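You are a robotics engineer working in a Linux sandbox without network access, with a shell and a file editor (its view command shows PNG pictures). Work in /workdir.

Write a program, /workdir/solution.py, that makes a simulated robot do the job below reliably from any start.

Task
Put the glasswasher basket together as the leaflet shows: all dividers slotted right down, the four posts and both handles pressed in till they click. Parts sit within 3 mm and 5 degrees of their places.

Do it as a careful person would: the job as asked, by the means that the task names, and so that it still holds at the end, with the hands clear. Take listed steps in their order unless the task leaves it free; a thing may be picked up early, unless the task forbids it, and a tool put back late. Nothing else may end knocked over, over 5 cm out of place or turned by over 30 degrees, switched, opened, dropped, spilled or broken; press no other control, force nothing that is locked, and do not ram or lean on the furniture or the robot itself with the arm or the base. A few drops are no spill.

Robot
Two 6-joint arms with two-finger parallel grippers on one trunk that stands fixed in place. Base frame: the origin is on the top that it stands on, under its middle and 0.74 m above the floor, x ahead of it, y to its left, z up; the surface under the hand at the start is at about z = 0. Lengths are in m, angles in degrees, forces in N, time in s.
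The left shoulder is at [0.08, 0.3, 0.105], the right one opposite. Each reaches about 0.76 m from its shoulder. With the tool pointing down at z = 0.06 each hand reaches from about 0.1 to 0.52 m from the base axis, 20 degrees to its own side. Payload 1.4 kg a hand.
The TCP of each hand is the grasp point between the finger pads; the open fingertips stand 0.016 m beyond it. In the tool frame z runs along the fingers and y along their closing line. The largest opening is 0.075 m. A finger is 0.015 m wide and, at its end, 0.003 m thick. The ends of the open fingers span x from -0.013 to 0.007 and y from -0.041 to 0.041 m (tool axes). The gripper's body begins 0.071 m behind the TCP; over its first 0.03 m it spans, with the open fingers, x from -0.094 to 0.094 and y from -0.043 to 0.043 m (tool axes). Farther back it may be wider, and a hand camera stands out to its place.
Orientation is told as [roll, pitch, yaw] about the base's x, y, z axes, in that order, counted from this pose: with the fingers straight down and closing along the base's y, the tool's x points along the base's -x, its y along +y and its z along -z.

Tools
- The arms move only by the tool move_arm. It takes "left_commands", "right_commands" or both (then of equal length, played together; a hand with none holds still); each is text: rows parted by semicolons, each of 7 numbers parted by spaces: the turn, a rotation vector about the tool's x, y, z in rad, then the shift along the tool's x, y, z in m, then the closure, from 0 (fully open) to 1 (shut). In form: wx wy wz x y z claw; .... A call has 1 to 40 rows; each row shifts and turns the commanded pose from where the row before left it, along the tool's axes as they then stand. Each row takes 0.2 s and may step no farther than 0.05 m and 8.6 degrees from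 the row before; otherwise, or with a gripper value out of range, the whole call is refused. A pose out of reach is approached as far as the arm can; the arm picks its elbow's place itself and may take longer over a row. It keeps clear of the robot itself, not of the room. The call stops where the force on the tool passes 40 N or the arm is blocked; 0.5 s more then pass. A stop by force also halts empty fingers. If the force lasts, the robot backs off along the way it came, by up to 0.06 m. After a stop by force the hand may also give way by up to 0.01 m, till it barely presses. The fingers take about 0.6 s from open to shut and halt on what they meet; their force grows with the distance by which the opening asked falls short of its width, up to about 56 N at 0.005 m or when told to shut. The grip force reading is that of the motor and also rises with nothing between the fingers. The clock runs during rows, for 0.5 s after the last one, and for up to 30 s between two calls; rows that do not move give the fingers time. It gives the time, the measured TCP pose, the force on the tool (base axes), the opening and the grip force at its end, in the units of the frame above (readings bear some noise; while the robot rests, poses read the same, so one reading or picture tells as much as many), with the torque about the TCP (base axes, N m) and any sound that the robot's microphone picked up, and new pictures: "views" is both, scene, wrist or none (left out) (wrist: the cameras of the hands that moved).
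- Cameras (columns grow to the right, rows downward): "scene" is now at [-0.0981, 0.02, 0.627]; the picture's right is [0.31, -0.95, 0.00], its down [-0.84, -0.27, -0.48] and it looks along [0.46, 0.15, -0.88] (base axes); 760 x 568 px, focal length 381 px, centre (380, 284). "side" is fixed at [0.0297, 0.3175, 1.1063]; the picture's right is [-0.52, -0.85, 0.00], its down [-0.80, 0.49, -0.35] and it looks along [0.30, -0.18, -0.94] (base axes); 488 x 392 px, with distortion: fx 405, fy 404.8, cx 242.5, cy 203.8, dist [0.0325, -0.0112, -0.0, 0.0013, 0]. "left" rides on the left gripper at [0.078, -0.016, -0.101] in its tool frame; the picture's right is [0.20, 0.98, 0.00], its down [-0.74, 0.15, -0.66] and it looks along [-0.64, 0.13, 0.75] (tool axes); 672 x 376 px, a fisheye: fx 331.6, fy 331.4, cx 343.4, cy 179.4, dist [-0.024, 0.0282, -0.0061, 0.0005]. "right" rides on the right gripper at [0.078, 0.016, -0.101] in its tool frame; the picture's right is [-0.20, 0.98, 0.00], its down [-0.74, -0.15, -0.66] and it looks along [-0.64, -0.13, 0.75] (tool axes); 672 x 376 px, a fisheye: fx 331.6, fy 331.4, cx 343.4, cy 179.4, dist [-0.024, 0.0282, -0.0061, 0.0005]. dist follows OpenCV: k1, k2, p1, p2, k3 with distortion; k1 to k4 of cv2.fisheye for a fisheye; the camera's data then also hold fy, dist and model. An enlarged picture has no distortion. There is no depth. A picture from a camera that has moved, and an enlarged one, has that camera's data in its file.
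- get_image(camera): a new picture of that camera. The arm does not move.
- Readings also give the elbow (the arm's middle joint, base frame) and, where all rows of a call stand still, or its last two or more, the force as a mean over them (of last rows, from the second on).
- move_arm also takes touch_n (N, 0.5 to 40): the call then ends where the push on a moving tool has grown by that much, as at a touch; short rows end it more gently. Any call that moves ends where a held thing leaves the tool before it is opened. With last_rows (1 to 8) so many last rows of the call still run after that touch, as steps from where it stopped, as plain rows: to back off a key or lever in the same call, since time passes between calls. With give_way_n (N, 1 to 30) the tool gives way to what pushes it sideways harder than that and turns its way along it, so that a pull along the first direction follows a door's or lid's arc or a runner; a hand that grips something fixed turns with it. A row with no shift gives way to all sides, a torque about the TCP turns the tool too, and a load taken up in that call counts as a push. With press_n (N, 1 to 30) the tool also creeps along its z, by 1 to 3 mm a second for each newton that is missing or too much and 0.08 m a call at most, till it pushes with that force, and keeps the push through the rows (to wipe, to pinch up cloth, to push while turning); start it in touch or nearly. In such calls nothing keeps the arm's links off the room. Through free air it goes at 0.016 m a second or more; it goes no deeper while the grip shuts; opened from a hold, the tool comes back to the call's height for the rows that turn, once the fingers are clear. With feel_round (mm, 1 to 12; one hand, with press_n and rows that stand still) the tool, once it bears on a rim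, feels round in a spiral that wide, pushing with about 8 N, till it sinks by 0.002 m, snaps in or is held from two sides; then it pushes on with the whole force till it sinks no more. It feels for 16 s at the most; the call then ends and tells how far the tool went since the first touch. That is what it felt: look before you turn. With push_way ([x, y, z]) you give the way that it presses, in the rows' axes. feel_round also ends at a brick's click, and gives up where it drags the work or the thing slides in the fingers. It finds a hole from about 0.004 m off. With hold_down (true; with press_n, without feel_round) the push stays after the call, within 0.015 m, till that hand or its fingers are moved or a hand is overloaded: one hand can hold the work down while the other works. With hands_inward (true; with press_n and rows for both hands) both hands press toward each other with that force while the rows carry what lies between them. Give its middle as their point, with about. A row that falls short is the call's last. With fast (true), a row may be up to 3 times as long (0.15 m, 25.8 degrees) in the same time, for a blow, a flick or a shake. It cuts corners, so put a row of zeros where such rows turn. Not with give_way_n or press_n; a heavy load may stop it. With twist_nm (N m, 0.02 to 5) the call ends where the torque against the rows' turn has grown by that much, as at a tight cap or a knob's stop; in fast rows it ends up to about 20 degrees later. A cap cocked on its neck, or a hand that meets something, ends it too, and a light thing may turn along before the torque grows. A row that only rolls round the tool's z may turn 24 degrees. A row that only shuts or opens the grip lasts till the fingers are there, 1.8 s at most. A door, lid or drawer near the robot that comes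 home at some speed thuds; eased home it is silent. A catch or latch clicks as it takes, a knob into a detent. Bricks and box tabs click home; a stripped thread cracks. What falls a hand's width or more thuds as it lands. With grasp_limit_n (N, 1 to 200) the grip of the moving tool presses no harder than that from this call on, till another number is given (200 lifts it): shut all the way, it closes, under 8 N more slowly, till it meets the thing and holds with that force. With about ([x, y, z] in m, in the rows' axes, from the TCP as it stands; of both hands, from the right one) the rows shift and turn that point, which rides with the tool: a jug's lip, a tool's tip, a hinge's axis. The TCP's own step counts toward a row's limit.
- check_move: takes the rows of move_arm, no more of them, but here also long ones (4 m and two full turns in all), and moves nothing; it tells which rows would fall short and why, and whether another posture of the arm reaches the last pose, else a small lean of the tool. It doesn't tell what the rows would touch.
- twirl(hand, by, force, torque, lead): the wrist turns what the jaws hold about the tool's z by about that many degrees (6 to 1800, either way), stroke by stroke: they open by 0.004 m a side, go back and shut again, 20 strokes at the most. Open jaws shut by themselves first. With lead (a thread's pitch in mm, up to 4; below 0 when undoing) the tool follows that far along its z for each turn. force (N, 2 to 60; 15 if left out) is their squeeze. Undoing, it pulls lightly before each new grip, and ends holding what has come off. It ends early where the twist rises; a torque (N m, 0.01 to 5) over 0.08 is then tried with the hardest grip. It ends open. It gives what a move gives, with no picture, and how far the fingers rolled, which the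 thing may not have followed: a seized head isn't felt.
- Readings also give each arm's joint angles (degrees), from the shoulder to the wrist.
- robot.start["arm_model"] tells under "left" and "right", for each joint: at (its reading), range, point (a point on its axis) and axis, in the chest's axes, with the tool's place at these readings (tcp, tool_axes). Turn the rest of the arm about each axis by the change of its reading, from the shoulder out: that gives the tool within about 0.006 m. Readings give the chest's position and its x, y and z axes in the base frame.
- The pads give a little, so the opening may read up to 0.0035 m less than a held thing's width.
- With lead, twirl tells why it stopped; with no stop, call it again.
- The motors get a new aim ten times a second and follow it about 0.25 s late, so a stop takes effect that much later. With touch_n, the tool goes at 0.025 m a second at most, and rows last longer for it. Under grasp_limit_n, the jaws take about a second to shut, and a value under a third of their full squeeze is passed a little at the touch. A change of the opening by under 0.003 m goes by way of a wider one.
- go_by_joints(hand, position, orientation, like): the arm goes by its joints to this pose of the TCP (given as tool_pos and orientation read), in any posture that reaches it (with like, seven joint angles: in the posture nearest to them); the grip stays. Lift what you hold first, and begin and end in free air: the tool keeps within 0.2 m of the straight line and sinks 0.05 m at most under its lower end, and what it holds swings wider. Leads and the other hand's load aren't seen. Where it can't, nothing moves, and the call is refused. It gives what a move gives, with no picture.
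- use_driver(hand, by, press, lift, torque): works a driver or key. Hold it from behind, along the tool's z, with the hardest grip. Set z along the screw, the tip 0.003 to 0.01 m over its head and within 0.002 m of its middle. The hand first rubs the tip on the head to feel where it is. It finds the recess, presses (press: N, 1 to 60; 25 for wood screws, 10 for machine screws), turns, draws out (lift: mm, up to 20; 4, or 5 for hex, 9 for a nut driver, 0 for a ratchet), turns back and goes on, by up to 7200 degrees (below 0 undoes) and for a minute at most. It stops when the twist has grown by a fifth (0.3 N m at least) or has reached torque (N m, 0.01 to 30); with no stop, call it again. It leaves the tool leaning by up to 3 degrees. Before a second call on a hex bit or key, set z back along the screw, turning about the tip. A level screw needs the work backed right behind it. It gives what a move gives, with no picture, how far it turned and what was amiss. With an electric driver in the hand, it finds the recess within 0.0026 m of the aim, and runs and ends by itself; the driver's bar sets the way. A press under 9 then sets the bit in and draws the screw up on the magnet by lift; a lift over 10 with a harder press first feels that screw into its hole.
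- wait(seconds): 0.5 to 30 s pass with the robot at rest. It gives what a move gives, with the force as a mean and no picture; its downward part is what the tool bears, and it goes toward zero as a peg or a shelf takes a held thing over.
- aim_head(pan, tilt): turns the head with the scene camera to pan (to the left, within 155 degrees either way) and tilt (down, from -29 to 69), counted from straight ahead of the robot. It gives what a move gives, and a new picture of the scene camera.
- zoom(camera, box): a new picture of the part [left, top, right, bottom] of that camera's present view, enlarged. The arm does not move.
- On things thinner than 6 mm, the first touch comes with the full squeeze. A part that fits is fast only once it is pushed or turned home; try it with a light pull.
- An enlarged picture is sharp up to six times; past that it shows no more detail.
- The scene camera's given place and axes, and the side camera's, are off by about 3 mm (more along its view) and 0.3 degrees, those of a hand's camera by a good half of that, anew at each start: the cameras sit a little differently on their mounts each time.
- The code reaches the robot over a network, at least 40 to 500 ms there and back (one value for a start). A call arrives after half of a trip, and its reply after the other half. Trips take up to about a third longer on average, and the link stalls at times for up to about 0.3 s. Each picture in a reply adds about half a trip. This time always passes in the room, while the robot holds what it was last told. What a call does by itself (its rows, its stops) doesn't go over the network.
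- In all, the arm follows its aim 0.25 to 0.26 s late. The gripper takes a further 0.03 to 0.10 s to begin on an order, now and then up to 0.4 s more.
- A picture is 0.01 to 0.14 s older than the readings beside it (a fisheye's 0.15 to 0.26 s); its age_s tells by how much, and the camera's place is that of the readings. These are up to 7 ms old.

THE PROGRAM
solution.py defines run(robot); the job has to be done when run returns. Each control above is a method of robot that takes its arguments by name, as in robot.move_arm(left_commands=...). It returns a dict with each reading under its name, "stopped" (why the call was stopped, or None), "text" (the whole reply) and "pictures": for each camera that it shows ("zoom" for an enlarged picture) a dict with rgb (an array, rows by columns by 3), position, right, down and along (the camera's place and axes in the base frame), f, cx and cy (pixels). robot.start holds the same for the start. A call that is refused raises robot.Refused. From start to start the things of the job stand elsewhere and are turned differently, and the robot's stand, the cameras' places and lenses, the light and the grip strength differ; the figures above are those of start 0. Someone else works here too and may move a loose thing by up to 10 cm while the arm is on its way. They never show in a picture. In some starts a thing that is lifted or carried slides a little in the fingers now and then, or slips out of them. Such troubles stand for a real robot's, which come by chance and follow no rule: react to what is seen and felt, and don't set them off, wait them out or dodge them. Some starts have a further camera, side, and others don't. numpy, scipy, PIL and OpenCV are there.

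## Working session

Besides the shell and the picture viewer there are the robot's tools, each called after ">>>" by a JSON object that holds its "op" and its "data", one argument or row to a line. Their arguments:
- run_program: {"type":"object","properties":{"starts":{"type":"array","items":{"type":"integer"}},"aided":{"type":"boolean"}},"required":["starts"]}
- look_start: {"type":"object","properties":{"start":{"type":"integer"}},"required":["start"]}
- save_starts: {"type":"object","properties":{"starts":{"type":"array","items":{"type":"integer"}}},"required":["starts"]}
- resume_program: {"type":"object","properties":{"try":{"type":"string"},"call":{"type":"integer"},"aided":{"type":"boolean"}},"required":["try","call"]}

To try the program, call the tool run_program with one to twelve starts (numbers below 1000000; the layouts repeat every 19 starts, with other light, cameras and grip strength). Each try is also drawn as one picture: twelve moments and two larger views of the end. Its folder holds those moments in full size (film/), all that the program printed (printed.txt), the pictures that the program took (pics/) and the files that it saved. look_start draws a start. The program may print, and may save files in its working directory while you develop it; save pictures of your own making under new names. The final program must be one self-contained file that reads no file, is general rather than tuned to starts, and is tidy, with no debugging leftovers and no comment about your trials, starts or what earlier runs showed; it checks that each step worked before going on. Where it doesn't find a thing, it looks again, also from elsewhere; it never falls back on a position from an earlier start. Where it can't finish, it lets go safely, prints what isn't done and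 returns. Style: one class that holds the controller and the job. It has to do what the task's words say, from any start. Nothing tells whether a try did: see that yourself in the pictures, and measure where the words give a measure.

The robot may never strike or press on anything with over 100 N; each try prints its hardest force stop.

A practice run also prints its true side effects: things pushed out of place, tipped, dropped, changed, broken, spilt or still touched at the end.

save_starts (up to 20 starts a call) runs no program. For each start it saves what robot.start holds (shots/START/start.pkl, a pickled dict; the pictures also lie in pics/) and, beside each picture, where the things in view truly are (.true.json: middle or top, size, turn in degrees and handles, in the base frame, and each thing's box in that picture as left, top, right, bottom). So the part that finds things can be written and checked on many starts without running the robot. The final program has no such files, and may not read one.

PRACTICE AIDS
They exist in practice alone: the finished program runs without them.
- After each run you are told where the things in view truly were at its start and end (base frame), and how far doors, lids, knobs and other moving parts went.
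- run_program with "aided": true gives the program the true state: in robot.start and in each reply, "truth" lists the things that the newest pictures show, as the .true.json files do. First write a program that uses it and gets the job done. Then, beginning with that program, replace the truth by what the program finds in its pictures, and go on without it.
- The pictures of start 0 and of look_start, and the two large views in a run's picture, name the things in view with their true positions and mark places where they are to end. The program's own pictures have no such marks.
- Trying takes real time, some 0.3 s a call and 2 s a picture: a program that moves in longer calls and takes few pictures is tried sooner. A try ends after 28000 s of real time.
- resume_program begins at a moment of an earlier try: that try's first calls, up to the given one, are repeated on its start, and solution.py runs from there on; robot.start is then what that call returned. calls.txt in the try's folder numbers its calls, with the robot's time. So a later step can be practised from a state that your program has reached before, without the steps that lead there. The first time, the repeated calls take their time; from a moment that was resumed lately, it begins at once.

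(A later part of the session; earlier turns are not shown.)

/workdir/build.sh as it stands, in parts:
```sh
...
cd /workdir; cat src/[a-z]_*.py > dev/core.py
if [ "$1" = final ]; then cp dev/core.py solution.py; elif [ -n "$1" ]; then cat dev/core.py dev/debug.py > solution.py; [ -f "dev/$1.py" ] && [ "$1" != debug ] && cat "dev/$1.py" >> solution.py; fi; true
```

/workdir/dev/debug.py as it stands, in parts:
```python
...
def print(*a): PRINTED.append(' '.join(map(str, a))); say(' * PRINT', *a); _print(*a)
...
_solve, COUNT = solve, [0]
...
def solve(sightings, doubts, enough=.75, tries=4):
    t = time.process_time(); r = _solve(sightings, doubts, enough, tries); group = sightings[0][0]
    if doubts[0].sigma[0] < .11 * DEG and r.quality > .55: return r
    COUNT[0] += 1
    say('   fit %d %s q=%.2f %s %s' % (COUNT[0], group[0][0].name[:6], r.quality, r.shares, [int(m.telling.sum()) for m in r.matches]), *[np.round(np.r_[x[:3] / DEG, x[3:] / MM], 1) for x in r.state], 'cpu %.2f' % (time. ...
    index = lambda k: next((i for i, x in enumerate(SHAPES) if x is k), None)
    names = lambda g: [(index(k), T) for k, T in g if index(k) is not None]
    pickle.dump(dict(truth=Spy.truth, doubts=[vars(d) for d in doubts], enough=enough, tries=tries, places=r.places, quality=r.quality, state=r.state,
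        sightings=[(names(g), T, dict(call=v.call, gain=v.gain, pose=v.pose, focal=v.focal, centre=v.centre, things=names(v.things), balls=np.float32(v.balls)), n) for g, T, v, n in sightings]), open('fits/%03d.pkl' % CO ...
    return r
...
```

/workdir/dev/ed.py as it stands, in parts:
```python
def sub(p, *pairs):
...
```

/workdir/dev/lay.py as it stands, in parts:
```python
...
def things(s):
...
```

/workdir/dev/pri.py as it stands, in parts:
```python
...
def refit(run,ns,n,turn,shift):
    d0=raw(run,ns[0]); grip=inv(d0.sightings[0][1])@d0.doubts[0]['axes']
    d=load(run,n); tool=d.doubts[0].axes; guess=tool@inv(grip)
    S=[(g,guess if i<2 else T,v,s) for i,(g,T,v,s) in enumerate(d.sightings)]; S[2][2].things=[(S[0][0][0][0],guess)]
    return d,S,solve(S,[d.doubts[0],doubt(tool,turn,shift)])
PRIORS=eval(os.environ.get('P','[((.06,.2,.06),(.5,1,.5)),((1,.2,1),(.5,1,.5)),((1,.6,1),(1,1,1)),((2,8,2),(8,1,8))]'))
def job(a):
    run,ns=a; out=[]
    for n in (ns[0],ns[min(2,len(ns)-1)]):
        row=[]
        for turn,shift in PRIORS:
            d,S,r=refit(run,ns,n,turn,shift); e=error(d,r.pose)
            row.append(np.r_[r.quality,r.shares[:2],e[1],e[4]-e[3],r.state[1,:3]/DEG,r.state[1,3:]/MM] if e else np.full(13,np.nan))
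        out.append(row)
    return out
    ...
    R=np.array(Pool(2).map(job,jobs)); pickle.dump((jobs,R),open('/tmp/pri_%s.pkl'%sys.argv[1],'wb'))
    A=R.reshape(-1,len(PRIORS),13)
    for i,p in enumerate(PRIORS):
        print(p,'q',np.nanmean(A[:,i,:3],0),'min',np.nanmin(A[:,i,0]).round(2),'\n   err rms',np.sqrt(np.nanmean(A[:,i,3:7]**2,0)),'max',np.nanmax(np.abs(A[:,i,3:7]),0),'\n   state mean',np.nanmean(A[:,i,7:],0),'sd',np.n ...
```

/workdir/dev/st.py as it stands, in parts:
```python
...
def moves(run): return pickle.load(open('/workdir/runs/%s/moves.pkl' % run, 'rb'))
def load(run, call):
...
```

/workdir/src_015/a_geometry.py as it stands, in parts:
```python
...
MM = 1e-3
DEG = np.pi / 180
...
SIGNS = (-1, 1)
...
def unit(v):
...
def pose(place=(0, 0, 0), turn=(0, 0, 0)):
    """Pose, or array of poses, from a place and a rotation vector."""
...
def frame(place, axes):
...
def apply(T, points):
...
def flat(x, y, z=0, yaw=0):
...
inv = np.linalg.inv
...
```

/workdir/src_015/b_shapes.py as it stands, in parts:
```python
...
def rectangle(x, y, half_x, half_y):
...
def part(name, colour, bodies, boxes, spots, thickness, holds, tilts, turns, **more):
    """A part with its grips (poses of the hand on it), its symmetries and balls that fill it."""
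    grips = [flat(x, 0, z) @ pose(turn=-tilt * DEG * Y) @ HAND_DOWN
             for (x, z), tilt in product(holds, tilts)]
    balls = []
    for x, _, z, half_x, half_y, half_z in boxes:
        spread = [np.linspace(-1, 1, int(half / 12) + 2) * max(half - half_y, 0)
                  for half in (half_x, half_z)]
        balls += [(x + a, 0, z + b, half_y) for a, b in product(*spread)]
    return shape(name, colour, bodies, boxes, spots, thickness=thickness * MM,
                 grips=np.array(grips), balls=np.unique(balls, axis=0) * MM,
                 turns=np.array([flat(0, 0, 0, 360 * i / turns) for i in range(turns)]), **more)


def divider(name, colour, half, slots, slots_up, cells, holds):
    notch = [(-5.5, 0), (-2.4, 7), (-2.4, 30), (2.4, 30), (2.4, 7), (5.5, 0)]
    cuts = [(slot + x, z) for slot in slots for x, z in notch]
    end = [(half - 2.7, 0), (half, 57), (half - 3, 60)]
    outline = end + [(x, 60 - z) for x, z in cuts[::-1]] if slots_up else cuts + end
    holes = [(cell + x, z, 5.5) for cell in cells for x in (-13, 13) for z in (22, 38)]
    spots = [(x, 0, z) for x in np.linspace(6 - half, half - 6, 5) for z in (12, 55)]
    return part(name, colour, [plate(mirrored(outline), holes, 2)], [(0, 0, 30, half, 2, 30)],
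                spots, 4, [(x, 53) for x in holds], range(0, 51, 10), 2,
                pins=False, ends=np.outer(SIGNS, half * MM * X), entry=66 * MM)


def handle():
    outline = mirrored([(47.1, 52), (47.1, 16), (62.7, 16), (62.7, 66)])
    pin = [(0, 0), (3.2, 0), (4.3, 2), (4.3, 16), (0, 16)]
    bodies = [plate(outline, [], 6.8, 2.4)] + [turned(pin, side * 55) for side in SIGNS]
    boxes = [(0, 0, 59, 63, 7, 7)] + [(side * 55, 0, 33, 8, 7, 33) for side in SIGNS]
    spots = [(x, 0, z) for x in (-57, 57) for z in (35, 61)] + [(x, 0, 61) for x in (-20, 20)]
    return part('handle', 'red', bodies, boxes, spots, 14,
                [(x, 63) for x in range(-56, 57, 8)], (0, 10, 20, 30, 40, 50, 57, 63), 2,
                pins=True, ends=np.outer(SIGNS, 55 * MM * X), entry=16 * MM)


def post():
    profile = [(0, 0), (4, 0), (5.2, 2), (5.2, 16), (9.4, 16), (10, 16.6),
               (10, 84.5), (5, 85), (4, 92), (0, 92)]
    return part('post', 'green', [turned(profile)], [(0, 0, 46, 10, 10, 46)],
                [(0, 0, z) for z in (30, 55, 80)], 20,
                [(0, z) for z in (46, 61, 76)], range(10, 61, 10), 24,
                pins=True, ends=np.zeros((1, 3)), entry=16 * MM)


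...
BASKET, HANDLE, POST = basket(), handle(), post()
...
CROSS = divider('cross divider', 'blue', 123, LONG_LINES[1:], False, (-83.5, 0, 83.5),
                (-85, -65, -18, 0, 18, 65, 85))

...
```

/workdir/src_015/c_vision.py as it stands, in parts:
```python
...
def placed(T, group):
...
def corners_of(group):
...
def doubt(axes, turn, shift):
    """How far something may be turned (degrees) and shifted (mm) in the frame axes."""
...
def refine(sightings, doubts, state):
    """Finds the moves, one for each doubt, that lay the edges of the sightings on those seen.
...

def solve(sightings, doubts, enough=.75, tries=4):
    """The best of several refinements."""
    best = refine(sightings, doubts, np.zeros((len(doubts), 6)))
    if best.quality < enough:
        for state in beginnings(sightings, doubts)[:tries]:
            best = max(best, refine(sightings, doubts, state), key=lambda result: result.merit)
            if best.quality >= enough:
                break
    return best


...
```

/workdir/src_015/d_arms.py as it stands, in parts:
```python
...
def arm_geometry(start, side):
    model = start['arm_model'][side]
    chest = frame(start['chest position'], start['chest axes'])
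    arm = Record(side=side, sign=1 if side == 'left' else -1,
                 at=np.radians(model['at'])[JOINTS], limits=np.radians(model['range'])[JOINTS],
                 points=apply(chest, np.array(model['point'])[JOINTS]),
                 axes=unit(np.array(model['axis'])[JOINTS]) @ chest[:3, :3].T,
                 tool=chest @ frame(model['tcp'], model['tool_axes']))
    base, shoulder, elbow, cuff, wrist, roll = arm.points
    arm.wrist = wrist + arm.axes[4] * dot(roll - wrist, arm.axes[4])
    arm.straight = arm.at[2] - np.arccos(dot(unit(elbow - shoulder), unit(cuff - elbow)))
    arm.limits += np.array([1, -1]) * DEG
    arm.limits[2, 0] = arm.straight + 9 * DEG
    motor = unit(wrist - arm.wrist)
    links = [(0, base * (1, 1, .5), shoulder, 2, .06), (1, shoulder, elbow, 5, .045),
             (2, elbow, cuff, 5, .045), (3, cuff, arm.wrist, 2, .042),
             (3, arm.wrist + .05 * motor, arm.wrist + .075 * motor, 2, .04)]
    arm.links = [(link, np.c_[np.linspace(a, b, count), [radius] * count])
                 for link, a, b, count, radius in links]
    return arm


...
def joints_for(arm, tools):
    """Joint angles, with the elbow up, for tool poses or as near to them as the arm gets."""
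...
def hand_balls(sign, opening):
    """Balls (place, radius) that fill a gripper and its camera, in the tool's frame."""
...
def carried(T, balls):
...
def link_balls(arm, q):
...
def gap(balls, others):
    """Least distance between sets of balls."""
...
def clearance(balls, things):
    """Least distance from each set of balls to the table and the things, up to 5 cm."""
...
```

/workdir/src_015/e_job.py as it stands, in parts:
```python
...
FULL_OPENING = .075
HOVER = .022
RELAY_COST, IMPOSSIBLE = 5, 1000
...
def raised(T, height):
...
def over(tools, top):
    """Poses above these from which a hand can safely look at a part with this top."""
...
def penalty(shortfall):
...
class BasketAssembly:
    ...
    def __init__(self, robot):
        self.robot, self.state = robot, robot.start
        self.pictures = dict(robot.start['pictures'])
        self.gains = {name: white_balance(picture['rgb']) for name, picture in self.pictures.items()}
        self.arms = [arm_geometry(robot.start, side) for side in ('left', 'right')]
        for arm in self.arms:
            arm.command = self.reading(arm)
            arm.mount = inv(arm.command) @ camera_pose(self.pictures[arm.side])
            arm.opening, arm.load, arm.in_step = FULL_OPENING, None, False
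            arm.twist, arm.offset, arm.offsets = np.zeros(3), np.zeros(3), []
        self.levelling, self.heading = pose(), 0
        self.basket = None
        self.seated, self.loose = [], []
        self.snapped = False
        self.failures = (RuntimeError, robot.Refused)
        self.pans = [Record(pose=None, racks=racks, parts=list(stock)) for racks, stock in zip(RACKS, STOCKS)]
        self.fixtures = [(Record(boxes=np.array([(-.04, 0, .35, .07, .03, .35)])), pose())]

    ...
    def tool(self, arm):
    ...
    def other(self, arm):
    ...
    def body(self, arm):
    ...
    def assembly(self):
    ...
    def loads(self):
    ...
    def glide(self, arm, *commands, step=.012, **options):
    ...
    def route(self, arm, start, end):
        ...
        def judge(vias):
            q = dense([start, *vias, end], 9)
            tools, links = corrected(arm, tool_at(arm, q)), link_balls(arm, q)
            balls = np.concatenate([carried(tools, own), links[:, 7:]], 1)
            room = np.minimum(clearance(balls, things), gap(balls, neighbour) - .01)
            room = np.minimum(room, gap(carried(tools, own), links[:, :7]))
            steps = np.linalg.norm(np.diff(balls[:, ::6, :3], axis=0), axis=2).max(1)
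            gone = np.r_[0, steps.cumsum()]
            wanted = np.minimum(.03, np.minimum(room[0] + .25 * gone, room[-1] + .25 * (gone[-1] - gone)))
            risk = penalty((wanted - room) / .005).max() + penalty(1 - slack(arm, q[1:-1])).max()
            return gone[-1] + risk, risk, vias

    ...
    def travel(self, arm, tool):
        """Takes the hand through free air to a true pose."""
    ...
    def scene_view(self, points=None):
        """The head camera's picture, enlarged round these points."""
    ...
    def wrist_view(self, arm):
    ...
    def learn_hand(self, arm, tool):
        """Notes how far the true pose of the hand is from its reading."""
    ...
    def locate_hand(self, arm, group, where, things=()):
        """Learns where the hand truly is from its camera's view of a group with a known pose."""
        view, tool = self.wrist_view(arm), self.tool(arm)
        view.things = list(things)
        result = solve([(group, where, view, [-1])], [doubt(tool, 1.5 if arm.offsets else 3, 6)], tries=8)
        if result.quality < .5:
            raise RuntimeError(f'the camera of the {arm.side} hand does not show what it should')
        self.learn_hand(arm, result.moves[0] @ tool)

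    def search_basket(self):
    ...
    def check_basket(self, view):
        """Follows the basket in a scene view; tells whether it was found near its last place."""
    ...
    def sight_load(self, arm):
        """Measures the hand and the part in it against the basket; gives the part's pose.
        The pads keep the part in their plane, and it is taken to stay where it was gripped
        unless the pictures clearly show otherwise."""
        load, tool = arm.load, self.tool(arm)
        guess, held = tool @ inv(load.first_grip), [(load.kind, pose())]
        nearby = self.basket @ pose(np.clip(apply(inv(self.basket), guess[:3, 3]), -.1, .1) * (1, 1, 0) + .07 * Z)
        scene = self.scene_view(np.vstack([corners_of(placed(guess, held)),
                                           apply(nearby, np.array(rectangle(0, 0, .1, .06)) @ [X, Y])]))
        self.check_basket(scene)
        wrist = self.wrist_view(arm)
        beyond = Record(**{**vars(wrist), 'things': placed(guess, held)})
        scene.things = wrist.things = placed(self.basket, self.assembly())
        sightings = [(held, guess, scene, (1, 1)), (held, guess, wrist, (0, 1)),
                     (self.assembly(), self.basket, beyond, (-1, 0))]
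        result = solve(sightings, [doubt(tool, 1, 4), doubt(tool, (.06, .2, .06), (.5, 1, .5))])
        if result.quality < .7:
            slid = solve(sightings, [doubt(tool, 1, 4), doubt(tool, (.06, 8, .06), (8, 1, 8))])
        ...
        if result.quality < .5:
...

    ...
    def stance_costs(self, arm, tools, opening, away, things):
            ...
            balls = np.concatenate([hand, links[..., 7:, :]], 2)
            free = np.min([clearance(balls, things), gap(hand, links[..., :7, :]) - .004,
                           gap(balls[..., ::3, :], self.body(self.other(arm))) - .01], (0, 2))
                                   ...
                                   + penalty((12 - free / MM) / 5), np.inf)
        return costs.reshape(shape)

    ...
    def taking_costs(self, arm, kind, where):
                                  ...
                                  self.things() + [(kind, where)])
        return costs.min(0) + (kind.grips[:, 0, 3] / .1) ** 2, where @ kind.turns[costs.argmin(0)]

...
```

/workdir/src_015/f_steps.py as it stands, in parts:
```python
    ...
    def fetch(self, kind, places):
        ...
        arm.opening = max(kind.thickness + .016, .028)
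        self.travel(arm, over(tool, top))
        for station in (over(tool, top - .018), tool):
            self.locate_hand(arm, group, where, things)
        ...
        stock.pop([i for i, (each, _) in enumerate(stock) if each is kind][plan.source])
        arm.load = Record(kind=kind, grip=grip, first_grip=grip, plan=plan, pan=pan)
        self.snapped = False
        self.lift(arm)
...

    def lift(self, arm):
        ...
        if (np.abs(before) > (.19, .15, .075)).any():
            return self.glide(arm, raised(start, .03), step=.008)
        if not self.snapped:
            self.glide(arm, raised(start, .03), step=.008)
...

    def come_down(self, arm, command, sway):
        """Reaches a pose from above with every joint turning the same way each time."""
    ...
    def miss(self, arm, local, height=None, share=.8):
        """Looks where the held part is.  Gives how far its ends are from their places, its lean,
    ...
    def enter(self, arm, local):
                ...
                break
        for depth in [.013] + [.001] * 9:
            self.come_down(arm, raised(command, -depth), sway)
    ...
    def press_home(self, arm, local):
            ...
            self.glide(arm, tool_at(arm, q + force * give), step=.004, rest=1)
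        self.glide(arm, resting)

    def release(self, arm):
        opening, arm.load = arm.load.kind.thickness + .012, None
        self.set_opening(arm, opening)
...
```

```bash
cd /workdir/dev && cat > sl.py <<'E'
# in-hand sag per carry from the truth of aided runs: (tool z - part z) against its value at the grip
from st import *
import sys
for run in sys.argv[1:]:
    M=moves(run); out=[]; cur=None
    for n,h,want,st in M:
        w=st[h+'_gripper_width']; f=st[h+'_gripper_force']; p=np.array(st[h+'_tool_pos'])
        parts=[t for t in st.get('truth') or [] if t['name'] in('long divider','cross divider','basket handle','stacking post')]
        if f>20 and w>.001 and parts:
            t=min(parts,key=lambda t:np.linalg.norm(np.array(t['centre'])+(0,0,.025)-p))
            if cur is None: cur=[t['name'].split()[t['name'][0] in 'bs'][0],n,f,[]]; out.append(cur)
            cur[3].append((p[2]-t['centre'][2],t['tilt']))
        elif f<20: cur=None
    print(run[4:],'grip %.0f'%out[0][2],' '.join('%s%d:%+.0f/%d'%(k,n,1e3*(z[min(2,len(z)-1)][0]-z[0][0]),z[min(2,len(z)-1)][1]) for k,n,f,z in out))
E
python3 sl.py $(cd ../runs; ls -d 019* 020*)
```

```text
start19 grip 56 l35:+6/1 l66:+6/1 c100:-4/1 c133:+4/1 c166:-2/1 c199:-1/1 h230:+0/0 h264:-2/1 p298:+8/2 p324:+0/1 p358:-3/1 p389:+7/3 p423:+3/2
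start123456 grip 58 l35:+10/3 l68:+19/9 c103:+3/1 c136:+2/1 c166:+2/2 c199:+2/2 h232:+1/2 h270:+0/2 p296:+6/1 p325:+10/3 p357:+2/0 p382:+1/1
start2026 grip 50 l32:+3/2 l65:+5/1 c96:+8/3 c126:+1/0 c159:+3/1 c192:+8/1 h227:+0/4 h260:-1/1 p287:+5/1 p320:+2/1 p349:+8/1 p378:+1/0
start23 grip 57 l35:+10/1 l69:-0/2 c102:+3/0 c132:+0/1 c166:+1/0 c196:+6/0 c227:+4/0 h261:-2/3 h296:+4/3 p330:+4/2 p381:+4/1 p409:+1/1 p441:-0/1
start24 grip 58 l35:+1/1 l68:+2/2 c101:+3/1 c134:+2/1 c167:+4/2 c201:+2/1 h234:+12/2 h268:+0/2 p300:+6/2 p347:+10/3 p388:+1/1 p422:+0/2
start25 grip 51 l35:+0/2 l70:-1/1 c104:+2/1 c140:+1/1 c170:+4/2 c201:+6/1 h235:-9/5 h265:-2/1 p294:+7/2 p322:+7/3 p354:+1/0 p386:-0/1
start28 grip 60 l34:-0/1 l68:-0/2 c101:-7/1 c134:+10/4 c169:-4/1 c205:-6/0 h239:-2/1 h267:-1/1 p301:-1/1 p329:-5/1 p360:+4/3 p392:+4/1
start34 grip 60 l32:+4/2 l63:+2/2 c93:+4/1 c129:+1/0 c162:+11/2 c191:+2/1 h220:+5/1 h255:+1/1 p283:+7/3 p322:-0/1 p350:+6/2 p389:-1/2
start35 grip 59 l37:+2/3 l70:+0/3 c105:-7/1 c140:-5/1 c175:-8/1
start37 grip 53 l35:+1/3 l69:+1/1 c103:-6/0 c133:+2/3 c166:+2/1 c201:+1/2 h231:+2/1 h269:-1/1 p298:-1/2 p323:+8/1 p363:-0/1 p394:-1/1
start4321 grip 58 l35:+1/1 l69:+0/2 c115:-0/1 c150:-0/1 c184:+0/0 c217:+0/1 c250:+1/0 h285:+8/4 h315:+0/1 p340:+3/2 p370:+5/1 p400:+1/0 p432:+1/1
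start500009 grip 58 l35:+2/2 l65:+2/2 c95:+3/2 c128:+2/1 c166:+8/2 c198:+3/1 h226:+11/2 h261:-1/2 p289:+6/2 p331:+10/2 p367:+1/1 p394:+1/1
start77777 grip 58 l31:+4/4 l65:+2/1 c98:+2/0 c126:-0/1 c157:+2/0 c189:+2/1 c222:+3/1 h252:+6/3 h282:+0/2 p311:+8/2 p341:+13/3 p373:+3/3 p400:+0/0
```

```bash
cd /workdir/dev
python3 - <<'E'
s=open('pri.py').read()
s=s.replace("    return d,S,solve(S,[d.doubts[0],doubt(tool,turn,shift)])","    F=guess.copy(); F[:3,3]=tool[:3,3]\n    if S[0][0][0][0] is POST: F=frame(tool[:3,3],[np.cross(tool[:3,1],guess[:3,2]),tool[:3,1],guess[:3,2]])\n    return d,S,solve(S,[d.doubts[0],doubt(F,turn,shift)],**({'enough':2,'tries':3} if max(shift)>6 else {}))")
s=s.replace("r.state[1,3:]/MM] if e else np.full(13","r.state[1,3:]/MM,soft(r)] if e else np.full(14").replace("len(PRIORS),13","len(PRIORS),14")
s=s.replace("def job(a):","def soft(r): return np.average([(m.found*m.telling*np.exp(-(m.error/(.4*m.reach+.2))**2)).sum()/max(m.telling.sum(),20) for m in r.matches])\ndef job(a):")
s=s.replace("A[:,i,7:]","A[:,i,7:13]")
open('pri.py','w').write(s)
E
export OMP_NUM_THREADS=1; export P='[((.3,.3,.3),(1,1,1)),((.3,.6,.3),(.5,1,2.5)),((.3,3,.3),(.5,1,8)),((.3,3,.3),(1.5,1,8))]'; for k in cross long; do echo $k; python3 pri.py $k $(cd ../runs; ls -d 019* 020*); done;  export P='[((1,.6,1),(1,1,1)),((1,.6,1),(.5,1,2.5)),((1,3,1),(.5,1,8))]'; for k in handle post; do echo $k; python3 pri.py $k $(cd ../runs; ls -d 019* 020*); done
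```

```text
cross
((0.3, 0.3, 0.3), (1, 1, 1)) q [0.84 0.85 0.83] min 0.68 
   err rms [0.44 0.84 1.14 0.59] max [1.51 3.33 5.86 2.33] 
   state mean [-0.06 -0.02  0.    0.4  -0.63 -0.69] sd [0.5  0.19 0.11 0.72 1.03 1.23] max [1.02 0.57 0.33 2.13 2.99 4.26]
((0.3, 0.6, 0.3), (0.5, 1, 2.5)) q [0.84 0.84 0.86] min 0.69 
   err rms [0.41 0.66 0.77 0.55] max [0.99 1.64 1.84 1.44] 
   state mean [-0.07 -0.07  0.01  0.33 -0.65 -0.81] sd [0.5  0.37 0.1  0.43 1.01 1.96] max [0.95 1.27 0.32 1.59 2.86 7.96]
((0.3, 3, 0.3), (0.5, 1, 8)) q [0.85 0.86 0.87] min 0.7 
   err rms [0.42 0.67 0.74 0.56] max [1.08 1.78 1.85 1.16] 
   state mean [-0.06 -0.12  0.01  0.33 -0.65 -0.77] sd [0.5  0.61 0.1  0.42 1.01 2.09] max [0.95 2.38 0.26 1.6  2.84 8.73]
((0.3, 3, 0.3), (1.5, 1, 8)) q [0.85 0.87 0.87] min 0.69 
   err rms [0.42 0.92 1.04 0.52] max [1.12 1.96 2.53 1.19] 
   state mean [-0.05 -0.01  0.    0.69 -0.67 -1.18] sd [0.46 0.6  0.11 0.65 1.01 2.07] max [0.94 2.26 0.3  2.46 2.89 8.79]
long
((0.3, 0.3, 0.3), (1, 1, 1)) q [0.85 0.89 0.87] min 0.57 
   err rms [0.74 0.53 3.9  1.61] max [ 3.62  2.2  19.36  7.48] 
   state mean [ 0.43 -0.   -0.01 -0.78 -0.89 -0.15] sd [0.24 0.56 0.18 1.39 1.23 2.45] max [0.79 1.98 0.49 5.37 4.1  8.93]
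((0.3, 0.6, 0.3), (0.5, 1, 2.5)) q [0.87 0.92 0.88] min 0.56 
   err rms [0.72 0.52 3.76 1.52] max [ 3.23  2.23 20.08  7.81] 
   state mean [ 0.44 -0.11 -0.02 -0.69 -0.88 -0.3 ] sd [0.23 0.98 0.15 1.17 1.22 2.8 ] max [0.8  3.9  0.53 4.83 4.13 9.22]
((0.3, 3, 0.3), (0.5, 1, 8)) q [0.88 0.95 0.89] min 0.79 
   err rms [0.58 0.42 0.61 0.49] max [1.27 1.4  1.23 0.92] 
   state mean [ 0.47 -0.45 -0.04 -0.74 -0.85 -0.93] sd [0.18 1.91 0.12 1.2  1.18 3.88] max [ 0.8   8.52  0.34  4.73  4.13 14.58]
((0.3, 3, 0.3), (1.5, 1, 8)) q [0.88 0.95 0.89] min 0.79 
   err rms [0.57 0.41 0.59 0.48] max [1.39 1.13 1.13 0.92] 
   state mean [ 0.46 -0.49 -0.05 -0.79 -0.85 -0.94] sd [0.18 1.91 0.13 1.39 1.18 3.88] max [ 0.8   8.63  0.34  5.24  4.13 14.51]
handle
((1, 0.6, 1), (1, 1, 1)) q [0.8  0.85 0.71] min 0.69 
   err rms [0.34 0.63 0.65 0.46] max [0.83 1.55 1.44 0.9 ] 
   state mean [ 0.06 -0.08 -0.13  0.53 -0.53  0.51] sd [0.73 0.53 0.16 0.52 1.21 0.88] max [1.72 1.98 0.53 1.78 3.44 2.5 ]
((1, 0.6, 1), (0.5, 1, 2.5)) q [0.8  0.86 0.7 ] min 0.71 
   err rms [0.34 0.66 0.69 0.47] max [0.77 1.62 1.51 0.88] 
   state mean [ 0.07 -0.11 -0.13  0.42 -0.55  0.59] sd [0.73 0.54 0.16 0.41 1.23 0.94] max [1.75 1.93 0.53 1.28 3.48 2.62]
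((1, 3, 1), (0.5, 1, 8)) q [0.81 0.86 0.71] min 0.72 
   err rms [0.34 0.65 0.73 0.55] max [0.8  1.62 1.6  1.91] 
   state mean [ 0.07 -0.12 -0.13  0.41 -0.55  0.57] sd [0.72 0.66 0.16 0.39 1.23 0.99] max [1.74 2.09 0.49 1.29 3.48 2.59]
post
((1, 0.6, 1), (1, 1, 1)) q [0.8  0.85 0.74] min 0.62 
   err rms [0.5  0.94 0.68 0.51] max [1.21 2.47 1.94 1.43] 
   state mean [ 0.07 -0.35  0.    0.36 -0.58 -0.28] sd [0.73 0.29 0.18 0.78 1.14 0.72] max [1.72 0.96 0.74 2.44 2.93 2.19]
((1, 0.6, 1), (0.5, 1, 2.5)) q [0.8  0.84 0.74] min 0.59 
   err rms [0.5  0.98 0.75 0.56] max [1.21 2.93 2.84 1.56] 
   state mean [ 0.04 -0.42  0.    0.21 -0.54 -0.24] sd [0.74 0.32 0.18 0.39 1.16 0.89] max [1.72 1.29 0.77 1.07 2.92 2.32]
((1, 3, 1), (0.5, 1, 8)) q [0.81 0.85 0.76] min 0.64 
   err rms [0.48 0.98 0.79 0.9 ] max [1.21 3.   2.94 3.89] 
   state mean [-0.02 -0.76 -0.01  0.09 -0.52 -0.39] sd [0.76 0.7  0.19 0.35 1.17 0.81] max [1.76 3.93 0.73 1.05 2.91 2.38]
```

```bash
cd /workdir/dev && export OMP_NUM_THREADS=1; python3 - <<'E'
from st import *
import glob,os
rows=[]
for f in sorted(glob.glob('/workdir/runs/0[12][049]_*/moves.pkl')):
    run=f.split('/')[-2]
    if run[:3] not in('014','019','020'): continue
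    st0=pickle.load(open('/workdir/shots/0/start.pkl','rb')); arms={s:arm_geometry(st0,s) for s in('left','right')}
    best=(9,)
    for n,h,want,st in moves(run):
        arm=arms[h]; q=joints_for(arm,want); hb=carried(want,hand_balls(arm.sign,st[h+'_gripper_width'])); L=link_balls(arm,q)
        D=np.linalg.norm(hb[:,None,:3]-L[None,:7,:3],axis=2)-hb[:,3:]-L[:7,3]; i,j=np.unravel_index(D.argmin(),D.shape)
        r=(round(D.min()*1e3,1),run,n,h,np.round(hand_balls(arm.sign,.02)[i]*1e3),j,np.round(q/DEG))
        if "robot's body" in st['text']: print('HIT',*r,st['text'].split('short by')[-1][:10])
        elif r[0]<best[0]*1 or len(best)==1: best=r
    if best[0]<22: print('   ok',*best)
print(arms['right'].points)
E
python3 - <<'E'
import sys; sys.path.insert(0,'/workdir/dev')
import lay,numpy as np
for s in range(19):
    d={t['name']:t for t in lay.things(s)}; print(s,*['%s(%.2f,%.2f,%d)'%(k,*d[n]['centre'][:2],d[n]['yaw']) for k,n in (('B','glasswasher basket'),('H','basket handle pan'),('P','basket post pan'),('L','glasswasher basket leaflet')) if n in d])
E
```

```text
   ok -7.5 014_start19 122 left [  86.  -16. -111.   18.] 1 [ -0. -39. 152.  27.  92.   2.]
   ok -5.2 014_start20 173 right [  86.   16. -111.   18.] 1 [ -7. -28. 138.  44.  89.  -6.]
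   ok 6.9 014_start21 103 right [  86.   16. -111.   18.] 1 [ -3. -32. 144.  30.  90.  -4.]
   ok -17.1 014_start23 269 right [  86.   16. -111.   18.] 1 [-18. -33. 140.  46.  82. -13.]
HIT 13.9 014_start24 252 left [  86.  -16. -111.   18.] 1 [-55. -48. 158.  29.  50. -40.]  0.01 m an
   ok -5.3 014_start24 248 left [  86.  -16. -111.   18.] 1 [-64. -49. 153.  45.  43. -51.]
HIT -16.5 014_start28 330 left [  86.  -16. -111.   18.] 1 [-60. -52. 138.  64.  52. -47.]  0.004 m a
HIT 38.1 014_start28 330 left [  86.  -16. -111.   18.] 1 [-59. -46. 121.  74.  53. -44.]  0.004 m a
   ok -5.7 014_start28 327 left [  86.  -16. -111.   18.] 1 [-60. -51. 134.  67.  52. -46.]
   ok 6.0 014_start35 98 right [  86.   16. -111.   18.] 1 [ 56. -40. 144.  66.  51. -72.]
   ok 9.7 019_start19 342 left [ -5.  23. -46.  13.] 1 [-24. -38. 137.  73. 108.  52.]
   ok 0.4 020_start123456 129 right [  86.   16. -111.   18.] 1 [-17. -29. 138.  42.  83. -11.]
   ok 7.4 020_start24 94 right [  86.   16. -111.   18.] 1 [-38. -33. 143.  36.  69. -25.]
   ok 15.0 020_start28 118 left [  86.  -16. -111.   18.] 1 [ -3. -32. 144.  29.  91.  -0.]
HIT 31.2 020_start4321 99 right [  86.   16. -111.   18.] 1 [ 52. -49. 157.  37. 127.  45.]  0.006 m a
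   ok 14.8 020_start4321 94 right [  86.   16. -111.   18.] 1 [ 61. -52. 147.  56. 131.  53.]
   ok 9.7 020_start500009 92 right [  86.   16. -111.   18.] 1 [-37. -32. 143.  34.  70. -24.]
[[ 0.06 -0.3   0.06]
 [ 0.08 -0.3   0.1 ]
 [ 0.2  -0.3   0.34]
 [ 0.45 -0.3   0.36]
 [ 0.49 -0.3   0.29]
 [ 0.45 -0.3   0.25]]
0 B(0.30,0.20,-87) H(0.38,0.56,-80) P(0.36,-0.14,-94) L(0.60,0.20,-92)
1 B(0.29,-0.01,-94) H(0.35,0.36,-87) P(0.33,-0.35,-93) L(0.57,-0.00,-90)
2 B(0.31,-0.01,-92) H(0.40,0.36,-97) P(0.37,-0.34,-90) L(0.62,0.01,-90)
3 B(0.28,-0.01,171) H(0.35,0.35,-93) P(0.40,-0.34,-95) L(0.62,0.00,-92)
4 B(0.30,0.05,-91) H(0.32,0.39,-91) P(0.32,-0.28,-91) L(0.57,0.05,-90)
5 B(0.35,0.01,-94) H(0.35,0.35,-89) P(0.35,-0.34,-94) L(0.63,0.01,-91)
6 B(0.31,0.01,-84) H(0.39,0.36,-91) P(0.37,-0.35,-91) L(0.61,0.01,-89)
7 B(0.35,-0.09,-90) H(0.40,0.26,-94) P(0.40,-0.44,-92)
8 B(0.29,0.05,-90) H(0.32,0.41,-82) P(0.33,-0.28,-91) L(0.57,0.05,-90)
9 B(0.33,0.21,-87) H(0.35,0.56,-83) P(0.35,-0.13,-91) L(0.62,0.21,-88)
10 B(0.33,0.05,-93) H(0.39,0.39,-91) P(0.38,-0.28,-90) L(0.62,0.06,-92)
11 B(0.27,0.03,6) H(0.36,0.36,-91) P(0.40,-0.35,-92) L(0.62,0.01,-91)
12 B(0.30,-0.00,-95) H(0.36,0.36,-90) P(0.37,-0.33,-89) L(0.61,0.02,-90)
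13 B(0.28,0.04,-85) H(0.34,0.38,-89) P(0.32,-0.28,-93) L(0.57,0.05,-90)
14 B(0.29,0.01,-91) H(0.36,0.36,-94) P(0.36,-0.34,-94) L(0.61,0.01,-89)
15 B(0.31,-0.01,-89) H(0.38,0.35,-93) P(0.39,-0.34,-93) L(0.63,0.00,-90)
16 B(0.35,0.13,-142) H(0.65,0.35,-127) P(0.18,-0.17,-139) L(0.59,-0.09,-134)
17 B(0.29,0.05,-92) H(0.40,0.41,-88) P(0.37,-0.28,-90) L(0.62,0.06,-88)
18 B(0.32,0.11,-84) H(0.39,0.46,-84) P(0.37,-0.25,-93) L(0.62,0.10,-90)
```

```bash
cd /workdir/dev && export OMP_NUM_THREADS=1; python3 - <<'E'
from st import *
import glob,os
st0=pickle.load(open('/workdir/shots/0/start.pkl','rb')); arms={s:arm_geometry(st0,s) for s in('left','right')}
OK=[];HIT=[]
for f in sorted(glob.glob('/workdir/runs/0[12][0349]_*/moves.pkl')):
    run=f.split('/')[-2]
    for n,h,want,st in moves(run):
        arm=arms[h]; q=joints_for(arm,want); L=link_balls(arm,q)[:,:3]; P=np.vstack([L,apply(want,[(0,0,0),(-.044,0,-.07),(-.044,0,-.13),(.086,-arm.sign*.016,-.111),(-.094,0,-.07),(.094,0,-.07)])])
        r=(run,n,h,np.round(q/DEG),np.round(want[:3,3]*1e3),P*(1,arm.sign,1))
        if "robot's body" in st['text']: HIT.append(r); print(*r[:5],[l for l in st['text'].split('\n') if "body" in l][0][-95:])
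        elif 'out of reach' not in st['text']: OK.append(r)
print(len(OK))
for r in HIT:
    P=r[5]; wr=P[13]; print(np.round(P[[6,11,13,15,16,18,19]]*1e3).tolist())
near=sorted(OK,key=lambda r:r[3][1])[:8]
for r in near: print(*r[:5],np.round(r[5][[6,11,13]]*1e3).tolist())
E
```

```text
014_start24 252 left [-55. -48. 158.  29.  50. -40.] [240. 407.  64.] he arm can: row 2 (row 2: the arm would meet the robot's body; short by 0.01 m and 0.0 degrees)
014_start28 330 left [-60. -52. 138.  64.  52. -47.] [195. 382. 136.] arm can: row 14 (row 14: the arm would meet the robot's body; short by 0.004 m and 0.0 degrees)
014_start28 330 left [-59. -46. 121.  74.  53. -44.] [196. 378. 201.] arm can: row 14 (row 14: the arm would meet the robot's body; short by 0.004 m and 0.0 degrees)
020_start4321 99 right [ 52. -49. 157.  37. 127.  45.] [ 227. -208.   54.] e arm can: row 3 (row 3: the arm would meet the robot's body; short by 0.006 m and 0.0 degrees)
6992
[[-41.0, 156.0, 283.0], [103.0, 361.0, 253.0], [131.0, 400.0, 197.0], [164.0, 447.0, 245.0], [240.0, 407.0, 64.0], [160.0, 401.0, 176.0], [100.0, 390.0, 58.0]]
[[-33.0, 136.0, 268.0], [86.0, 345.0, 346.0], [104.0, 377.0, 282.0], [136.0, 433.0, 319.0], [195.0, 382.0, 136.0], [130.0, 378.0, 257.0], [56.0, 358.0, 149.0]]
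[[-29.0, 154.0, 287.0], [85.0, 342.0, 410.0], [105.0, 374.0, 347.0], [139.0, 429.0, 385.0], [196.0, 378.0, 201.0], [132.0, 375.0, 322.0], [58.0, 354.0, 214.0]]
[[-50.0, 441.0, 279.0], [105.0, 243.0, 258.0], [131.0, 210.0, 197.0], [169.0, 161.0, 240.0], [227.0, 208.0, 54.0], [158.0, 210.0, 173.0], [88.0, 185.0, 64.0]]
020_start4321 94 right [ 61. -52. 147.  56. 131.  53.] [ 204. -210.  103.] [[-32.0, 466.0, 266.0], [89.0, 248.0, 308.0], [107.0, 216.0, 244.0]]
020_start500009 219 left [-50. -52. 155.  25.  48. -30.] [265. 399. 107.] [[-61.0, 156.0, 268.0], [101.0, 349.0, 269.0], [138.0, 394.0, 223.0]]
014_start24 258 left [-56. -51. 153.  32.  45. -36.] [249. 404. 106.] [[-45.0, 146.0, 270.0], [97.0, 354.0, 278.0], [127.0, 398.0, 226.0]]
014_start24 260 left [-56. -51. 158.  26.  45. -36.] [251. 404.  85.] [[-44.0, 146.0, 271.0], [97.0, 355.0, 255.0], [127.0, 399.0, 204.0]]
014_start24 262 left [-57. -51. 158.  27.  44. -36.] [251. 405.  88.] [[-41.0, 146.0, 273.0], [97.0, 357.0, 259.0], [127.0, 401.0, 207.0]]
014_start24 263 left [-57. -51. 157.  27.  44. -36.] [251. 406.  90.] [[-41.0, 146.0, 272.0], [97.0, 356.0, 260.0], [127.0, 401.0, 209.0]]
014_start28 324 left [-59. -51. 133.  67.  52. -45.] [196. 378. 156.] [[-34.0, 141.0, 272.0], [85.0, 343.0, 365.0], [104.0, 375.0, 301.0]]
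014_start28 327 left [-60. -51. 134.  67.  52. -46.] [195. 381. 150.] [[-33.0, 139.0, 271.0], [85.0, 344.0, 360.0], [104.0, 376.0, 296.0]]
```

```bash
cd /workdir && python3 - <<'E'
import sys; sys.path.insert(0,'/workdir/dev')
from ed import sub
sub('src/c_vision.py',
'''def solve(sightings, doubts, enough=.75, tries=4):
    """The best of several refinements."""
    best = refine(sightings, doubts, np.zeros((len(doubts), 6)))
''','''def solve(sightings, doubts, enough=.75, tries=4, start=0):
    """The best of several refinements."""
    best = refine(sightings, doubts, np.zeros((len(doubts), 6)) + start)
''')
sub('src/b_shapes.py',
"pins=False, ends=np.outer(SIGNS, half * MM * X), entry=66 * MM)","pins=False, ends=np.outer(SIGNS, half * MM * X), entry=66 * MM, play=(.3, 3, .3))",
"pins=True, ends=np.outer(SIGNS, 55 * MM * X), entry=16 * MM)","pins=True, ends=np.outer(SIGNS, 55 * MM * X), entry=16 * MM, play=(1, 2, .3))",
"pins=True, ends=np.zeros((1, 3)), entry=16 * MM)","pins=True, ends=np.zeros((1, 3)), entry=16 * MM, play=(1, .7, .3))",
'''    """A part with its grips (poses of the hand on it), its symmetries and balls that fill it."""''',
'''    """A part with its grips (poses of the hand on it), its symmetries and balls that fill it.
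    Its ends are what has to find a channel or a hole, its entry is how far it goes down from
    there, and its play is how many degrees it may turn in the fingers about each axis."""''',
"range(0, 51, 10), 2,\n                pins=False","range(0, 51, 5), 2,\n                pins=False",
"(-85, -65, -18, 0, 18, 65, 85))","(-85, -65, -18, -9, 0, 9, 18, 65, 85))")
sub('src/d_arms.py',
"    links = [(0, base * (1, 1, .5), shoulder, 2, .06), (1, shoulder, elbow, 5, .045),",
"    links = [(0, base * (1, 1, .5), shoulder, 2, .06), (1, shoulder, elbow, 5, .045),",
"    motor = unit(wrist - arm.wrist)\n","    arm.foot = np.array([(*base[:2] + (0, y), .04, .045) for y in (-.07, .07)])\n    motor = unit(wrist - arm.wrist)\n")
sub('src/e_job.py',
"HOVER = .022","HOVER = .03",
"arm.opening, arm.load, arm.in_step = FULL_OPENING, None, False","arm.opening, arm.load, arm.in_step, arm.tried = FULL_OPENING, None, False, []",
('''        The pads keep the part in their plane''','''        self.learn_hand(arm, result.moves[0] @ tool)
        load.grip'''),
'''        The part stays between the pads, but its weight may have drawn it down or turned it."""
        load, tool = arm.load, self.tool(arm)
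        guess, held = tool @ inv(load.first_grip), [(load.kind, pose())]
        nearby = self.basket @ pose(np.clip(apply(inv(self.basket), guess[:3, 3]), -.1, .1) * (1, 1, 0) + .07 * Z)
        scene = self.scene_view(np.vstack([corners_of(placed(tool @ inv(load.grip), held)),
                                           apply(nearby, np.array(rectangle(0, 0, .1, .06)) @ [X, Y])]))
        self.check_basket(scene)
        wrist = self.wrist_view(arm)
        beyond = Record(**{**vars(wrist), 'things': self.loads()})
        scene.things = wrist.things = placed(self.basket, self.assembly())
        sightings = [(held, guess, scene, (1, 1)), (held, guess, wrist, (0, 1)),
                     (self.assembly(), self.basket, beyond, (-1, 0))]
        pads = guess @ pose(load.first_grip[:3, 3])
        result = solve(sightings, [doubt(tool, 1, 4), doubt(pads, load.kind.play, (.7, 1, 7))],
                       start=np.outer((0, 1), load.slide))
        if result.quality < .5:
            raise RuntimeError(f'the {load.kind.name} and the basket are not seen as they should be')
        load.slide = result.state[1]
        self.learn_hand(arm, result.moves[0] @ tool)
        load.grip''',
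('''            free = np.min([clearance(balls''','''        return costs.reshape(shape)'''),
'''            own = np.minimum(gap(hand, links[..., :7, :]), gap(hand, arm.foot))
            free = np.min([clearance(balls, things), own - .004,
                           gap(balls[..., ::3, :], self.body(self.other(arm))) - .002], (0, 2))
            costs[able] = np.where(free > 1.5 * MM, penalty((12 - room[able]) / 3)
                                   + penalty((12 - free / MM) / 5), np.inf)
        return costs.reshape(shape)''',
"room = np.minimum(room, gap(carried(tools, own), links[:, :7]))","room = np.min([room, gap(carried(tools, own), links[:, :7]), gap(carried(tools, own), arm.foot)], 0)",
'''        return costs.min(0) + (kind.grips''','''        for failed in arm.tried:
            costs += 10 * np.exp(-np.sum(((tools - failed) * (5, 5, 5, 40)) ** 2, (-1, -2)))
        return costs.min(0) + (kind.grips''')
sub('src/f_steps.py',
"        self.travel(arm, over(tool, top))\n","        arm.tried.append(tool)\n        self.travel(arm, over(tool, top))\n",
"        arm.load = Record(kind=kind, grip=grip, first_grip=grip, plan=plan, pan=pan)\n","        arm.load = Record(kind=kind, grip=grip, first_grip=grip, slide=np.zeros(6), plan=plan, pan=pan)\n        arm.tried.clear()\n",
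"            return self.glide(arm, raised(start, .03), step=.008)\n        if not","            return self.glide(arm, raised(start, .045), step=.008)\n        if not",
('''        for depth in [.013] + [.001] * 9:''','''                return
        raise'''),
'''        for count, depth in enumerate([.014] + [.001] * 9):
            self.come_down(arm, raised(command, -depth), sway)
            aside = min(count, 2.2) * np.array([np.cos(2.4 * count), np.sin(2.4 * count)])
            ends, _, command = self.miss(arm, flat(*aside) @ local)
            if ends[:, 2].max() < kind.entry - .0045 and np.abs(ends[:, 1]).max() < .005:
                return
        raise''',
'''        self.glide(arm, resting)
''','''        self.glide(arm, resting)
        if not self.snapped and self.miss(arm, local)[0][:, 2].max() > .008:
            raise RuntimeError(f'the {arm.load.kind.name} has missed its hole')
''')
s=open('dev/debug.py').read()
s=s.replace("def solve(sightings, doubts, enough=.75, tries=4):\n    t = time.process_time(); r = _solve(sightings, doubts, enough, tries)","def solve(sightings, doubts, enough=.75, tries=4, start=0):\n    t = time.process_time(); r = _solve(sightings, doubts, enough, tries, start)").replace("enough=enough, tries=tries,","enough=enough, tries=tries, start=start,")
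open('dev/debug.py','w').write(s)
E
cat dev/ed.py; ./build.sh; sed -n '/def sight_load/,/return result.pose/p' src/e_job.py | tail -8; cd dev; (python3 t2.py 0 1 2 3 4 5 6 7 8 9 > /tmp/a.txt & python3 t2.py 10 11 12 13 14 15 16 17 18 > /tmp/b.txt; wait); cat /tmp/a.txt /tmp/b.txt | awk '/layout/{l=$2} /FAIL|AGAIN| [1-9][0-9]\.[0-9]/{ if ($1!="time") print l,$0}' | cut -c1-170; grep time /tmp/b.txt | head -2
```

```text
def sub(p, *pairs):
    p='/workdir/'+p; s=open(p).read()
    for a,b in zip(pairs[::2],pairs[1::2]):
        if isinstance(a,tuple):
            i=s.index(a[0]); j=s.index(a[1],i+1) if a[1] else len(s); s=s[:i]+b+s[j:]
        else:
            assert a in s,(p,a); s=s.replace(a,b)
    open(p,'w').write(s)
                       start=np.outer((0, 1), load.slide))
        if result.quality < .5:
            raise RuntimeError(f'the {load.kind.name} and the basket are not seen as they should be')
        load.slide = result.state[1]
        self.learn_hand(arm, result.moves[0] @ tool)
        load.grip        self.learn_hand(arm, result.moves[0] @ tool)
        load.grip = inv(result.pose) @ result.moves[0] @ tool
        return result.poseTraceback (most recent call last):
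  File "/workdir/dev/t2.py", line 1, in <module>
    from core import *
  File "/workdir/dev/core.py", line 1046
    load.grip        self.learn_hand(arm, result.moves[0] @ tool)
                     ^^^^
SyntaxError: invalid syntax
Traceback (most recent call last):
  File "/workdir/dev/t2.py", line 1, in <module>
    from core import *
  File "/workdir/dev/core.py", line 1046
    load.grip        self.learn_hand(arm, result.moves[0] @ tool)
                     ^^^^
SyntaxError: invalid syntax
```

```bash
cd /workdir && python3 - <<'E'
import sys; sys.path.insert(0,'/workdir/dev')
from ed import sub
sub('src/e_job.py',"        load.grip        self.learn_hand(arm, result.moves[0] @ tool)\n","",
"        return costs.reshape(shape)        return costs.reshape(shape)","        return costs.reshape(shape)")
sub('src/f_steps.py',"        raise                return\n        raise","        raise")
E
./build.sh; sed -n '/def sight_load/,/return result.pose/p' src/e_job.py | tail -8; sed -n '/def enter/,/def slot_down/p' src/f_steps.py | tail -10; cd dev; export OMP_NUM_THREADS=1; (python3 t2.py 0 1 2 3 4 5 6 7 8 9 > /tmp/a.txt & python3 t2.py 10 11 12 13 14 15 16 17 18 > /tmp/b.txt; wait); cat /tmp/a.txt /tmp/b.txt | awk '/layout/{l=$2} /FAIL|AGAIN| [1-9][0-9]\.[0-9]/{ if ($1!="time") print l,$0}' | cut -c1-170; grep time /tmp/b.txt | head -2
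```

```text
        result = solve(sightings, [doubt(tool, 1, 4), doubt(pads, load.kind.play, (.7, 1, 7))],
                       start=np.outer((0, 1), load.slide))
        if result.quality < .5:
            raise RuntimeError(f'the {load.kind.name} and the basket are not seen as they should be')
        load.slide = result.state[1]
        self.learn_hand(arm, result.moves[0] @ tool)
        load.grip = inv(result.pose) @ result.moves[0] @ tool
        return result.pose
                break
        for count, depth in enumerate([.014] + [.001] * 9):
            self.come_down(arm, raised(command, -depth), sway)
            aside = min(count, 2.2) * np.array([np.cos(2.4 * count), np.sin(2.4 * count)])
            ends, _, command = self.miss(arm, flat(*aside) @ local)
            if ends[:, 2].max() < kind.entry - .0045 and np.abs(ends[:, 1]).max() < .005:
                return
        raise RuntimeError(f'the {kind.name} does not go in')

    def slot_down(self, arm, local):
0    post r(0,76,40) 17.3 R l(0,46,30) 7.4 | l(0,76,40) 6.4 | r(0,76,20) 4.4 | r(0,76,40) 4.0
2    handle l(8,63,63) 10.5 | l(-8,63,20) 4.1
2    post r(0,61,60) 11.2 | r(0,76,30) 7.0 | r(0,76,40) 7.1 | r(0,46,20) 2.1
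4    cross divider r(0,53,25) 13.0 R l(0,53,10) 4.2 | r(0,53,15) 4.9 | r(9,53,35) 4.1 | r(9,53,20) 4.0
4    post r(0,76,60) 10.7 | r(0,76,20) 6.4 | r(0,76,40) 6.3 | r(0,76,30) 2.2
5    cross divider r(-18,53,40) 11.9 | r(0,53,15) 4.9 | r(0,53,30) 3.8 | r(9,53,25) 3.4
5    post r(0,61,20) 11.1 R l(0,61,30) 2.2 | r(0,76,40) 6.3 | r(0,76,30) 2.2 | r(0,61,20) 2.1
6    handle l(16,63,20) 15.0 R r(-8,63,57) 5.8 | l(16,63,20) 4.3
7    handle l(32,63,20) 13.3 R r(-8,63,40) 3.4 | l(32,63,20) 4.8
8    cross divider r(0,53,25) 13.0 R l(0,53,10) 4.2 | r(9,53,25) 4.2 | r(9,53,35) 4.1 | r(0,53,25) 3.7
8    post r(0,61,60) 10.4 | r(0,76,20) 6.6 | r(0,76,40) 6.3 | r(0,76,30) 2.2
10    cross divider r(0,53,25) 12.2 R l(0,53,10) 3.4 | r(0,53,25) 4.1 | r(9,53,35) 4.1 | r(0,53,25) 3.7
10    post r(0,76,30) 14.0 R l(0,61,30) 2.2 | r(0,76,50) 6.2 | r(0,76,30) 6.0 | r(0,46,20) 3.4
15    handle l(0,63,30) 17.1 R r(-16,63,63) 7.9 | l(0,63,30) 4.2
16    long divider l(-55,53,35) 10.1 | l(15,53,40) 4.1
16    handle l(-24,63,50) 4.8 | l(-56,63,63) 18.1
17    cross divider r(0,53,25) 12.9 R l(-9,53,20) 4.1 | r(9,53,25) 4.2 | r(9,53,35) 4.1 | r(0,53,25) 3.7
17    post r(0,61,60) 10.3 | r(0,76,50) 9.5 | r(0,76,40) 7.2 | r(0,76,30) 2.2
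18    post l(0,61,60) 10.3 | r(0,76,50) 7.4 | r(0,76,30) 5.2 | r(0,76,20) 2.3
  time 12.2
  time 10.3
```

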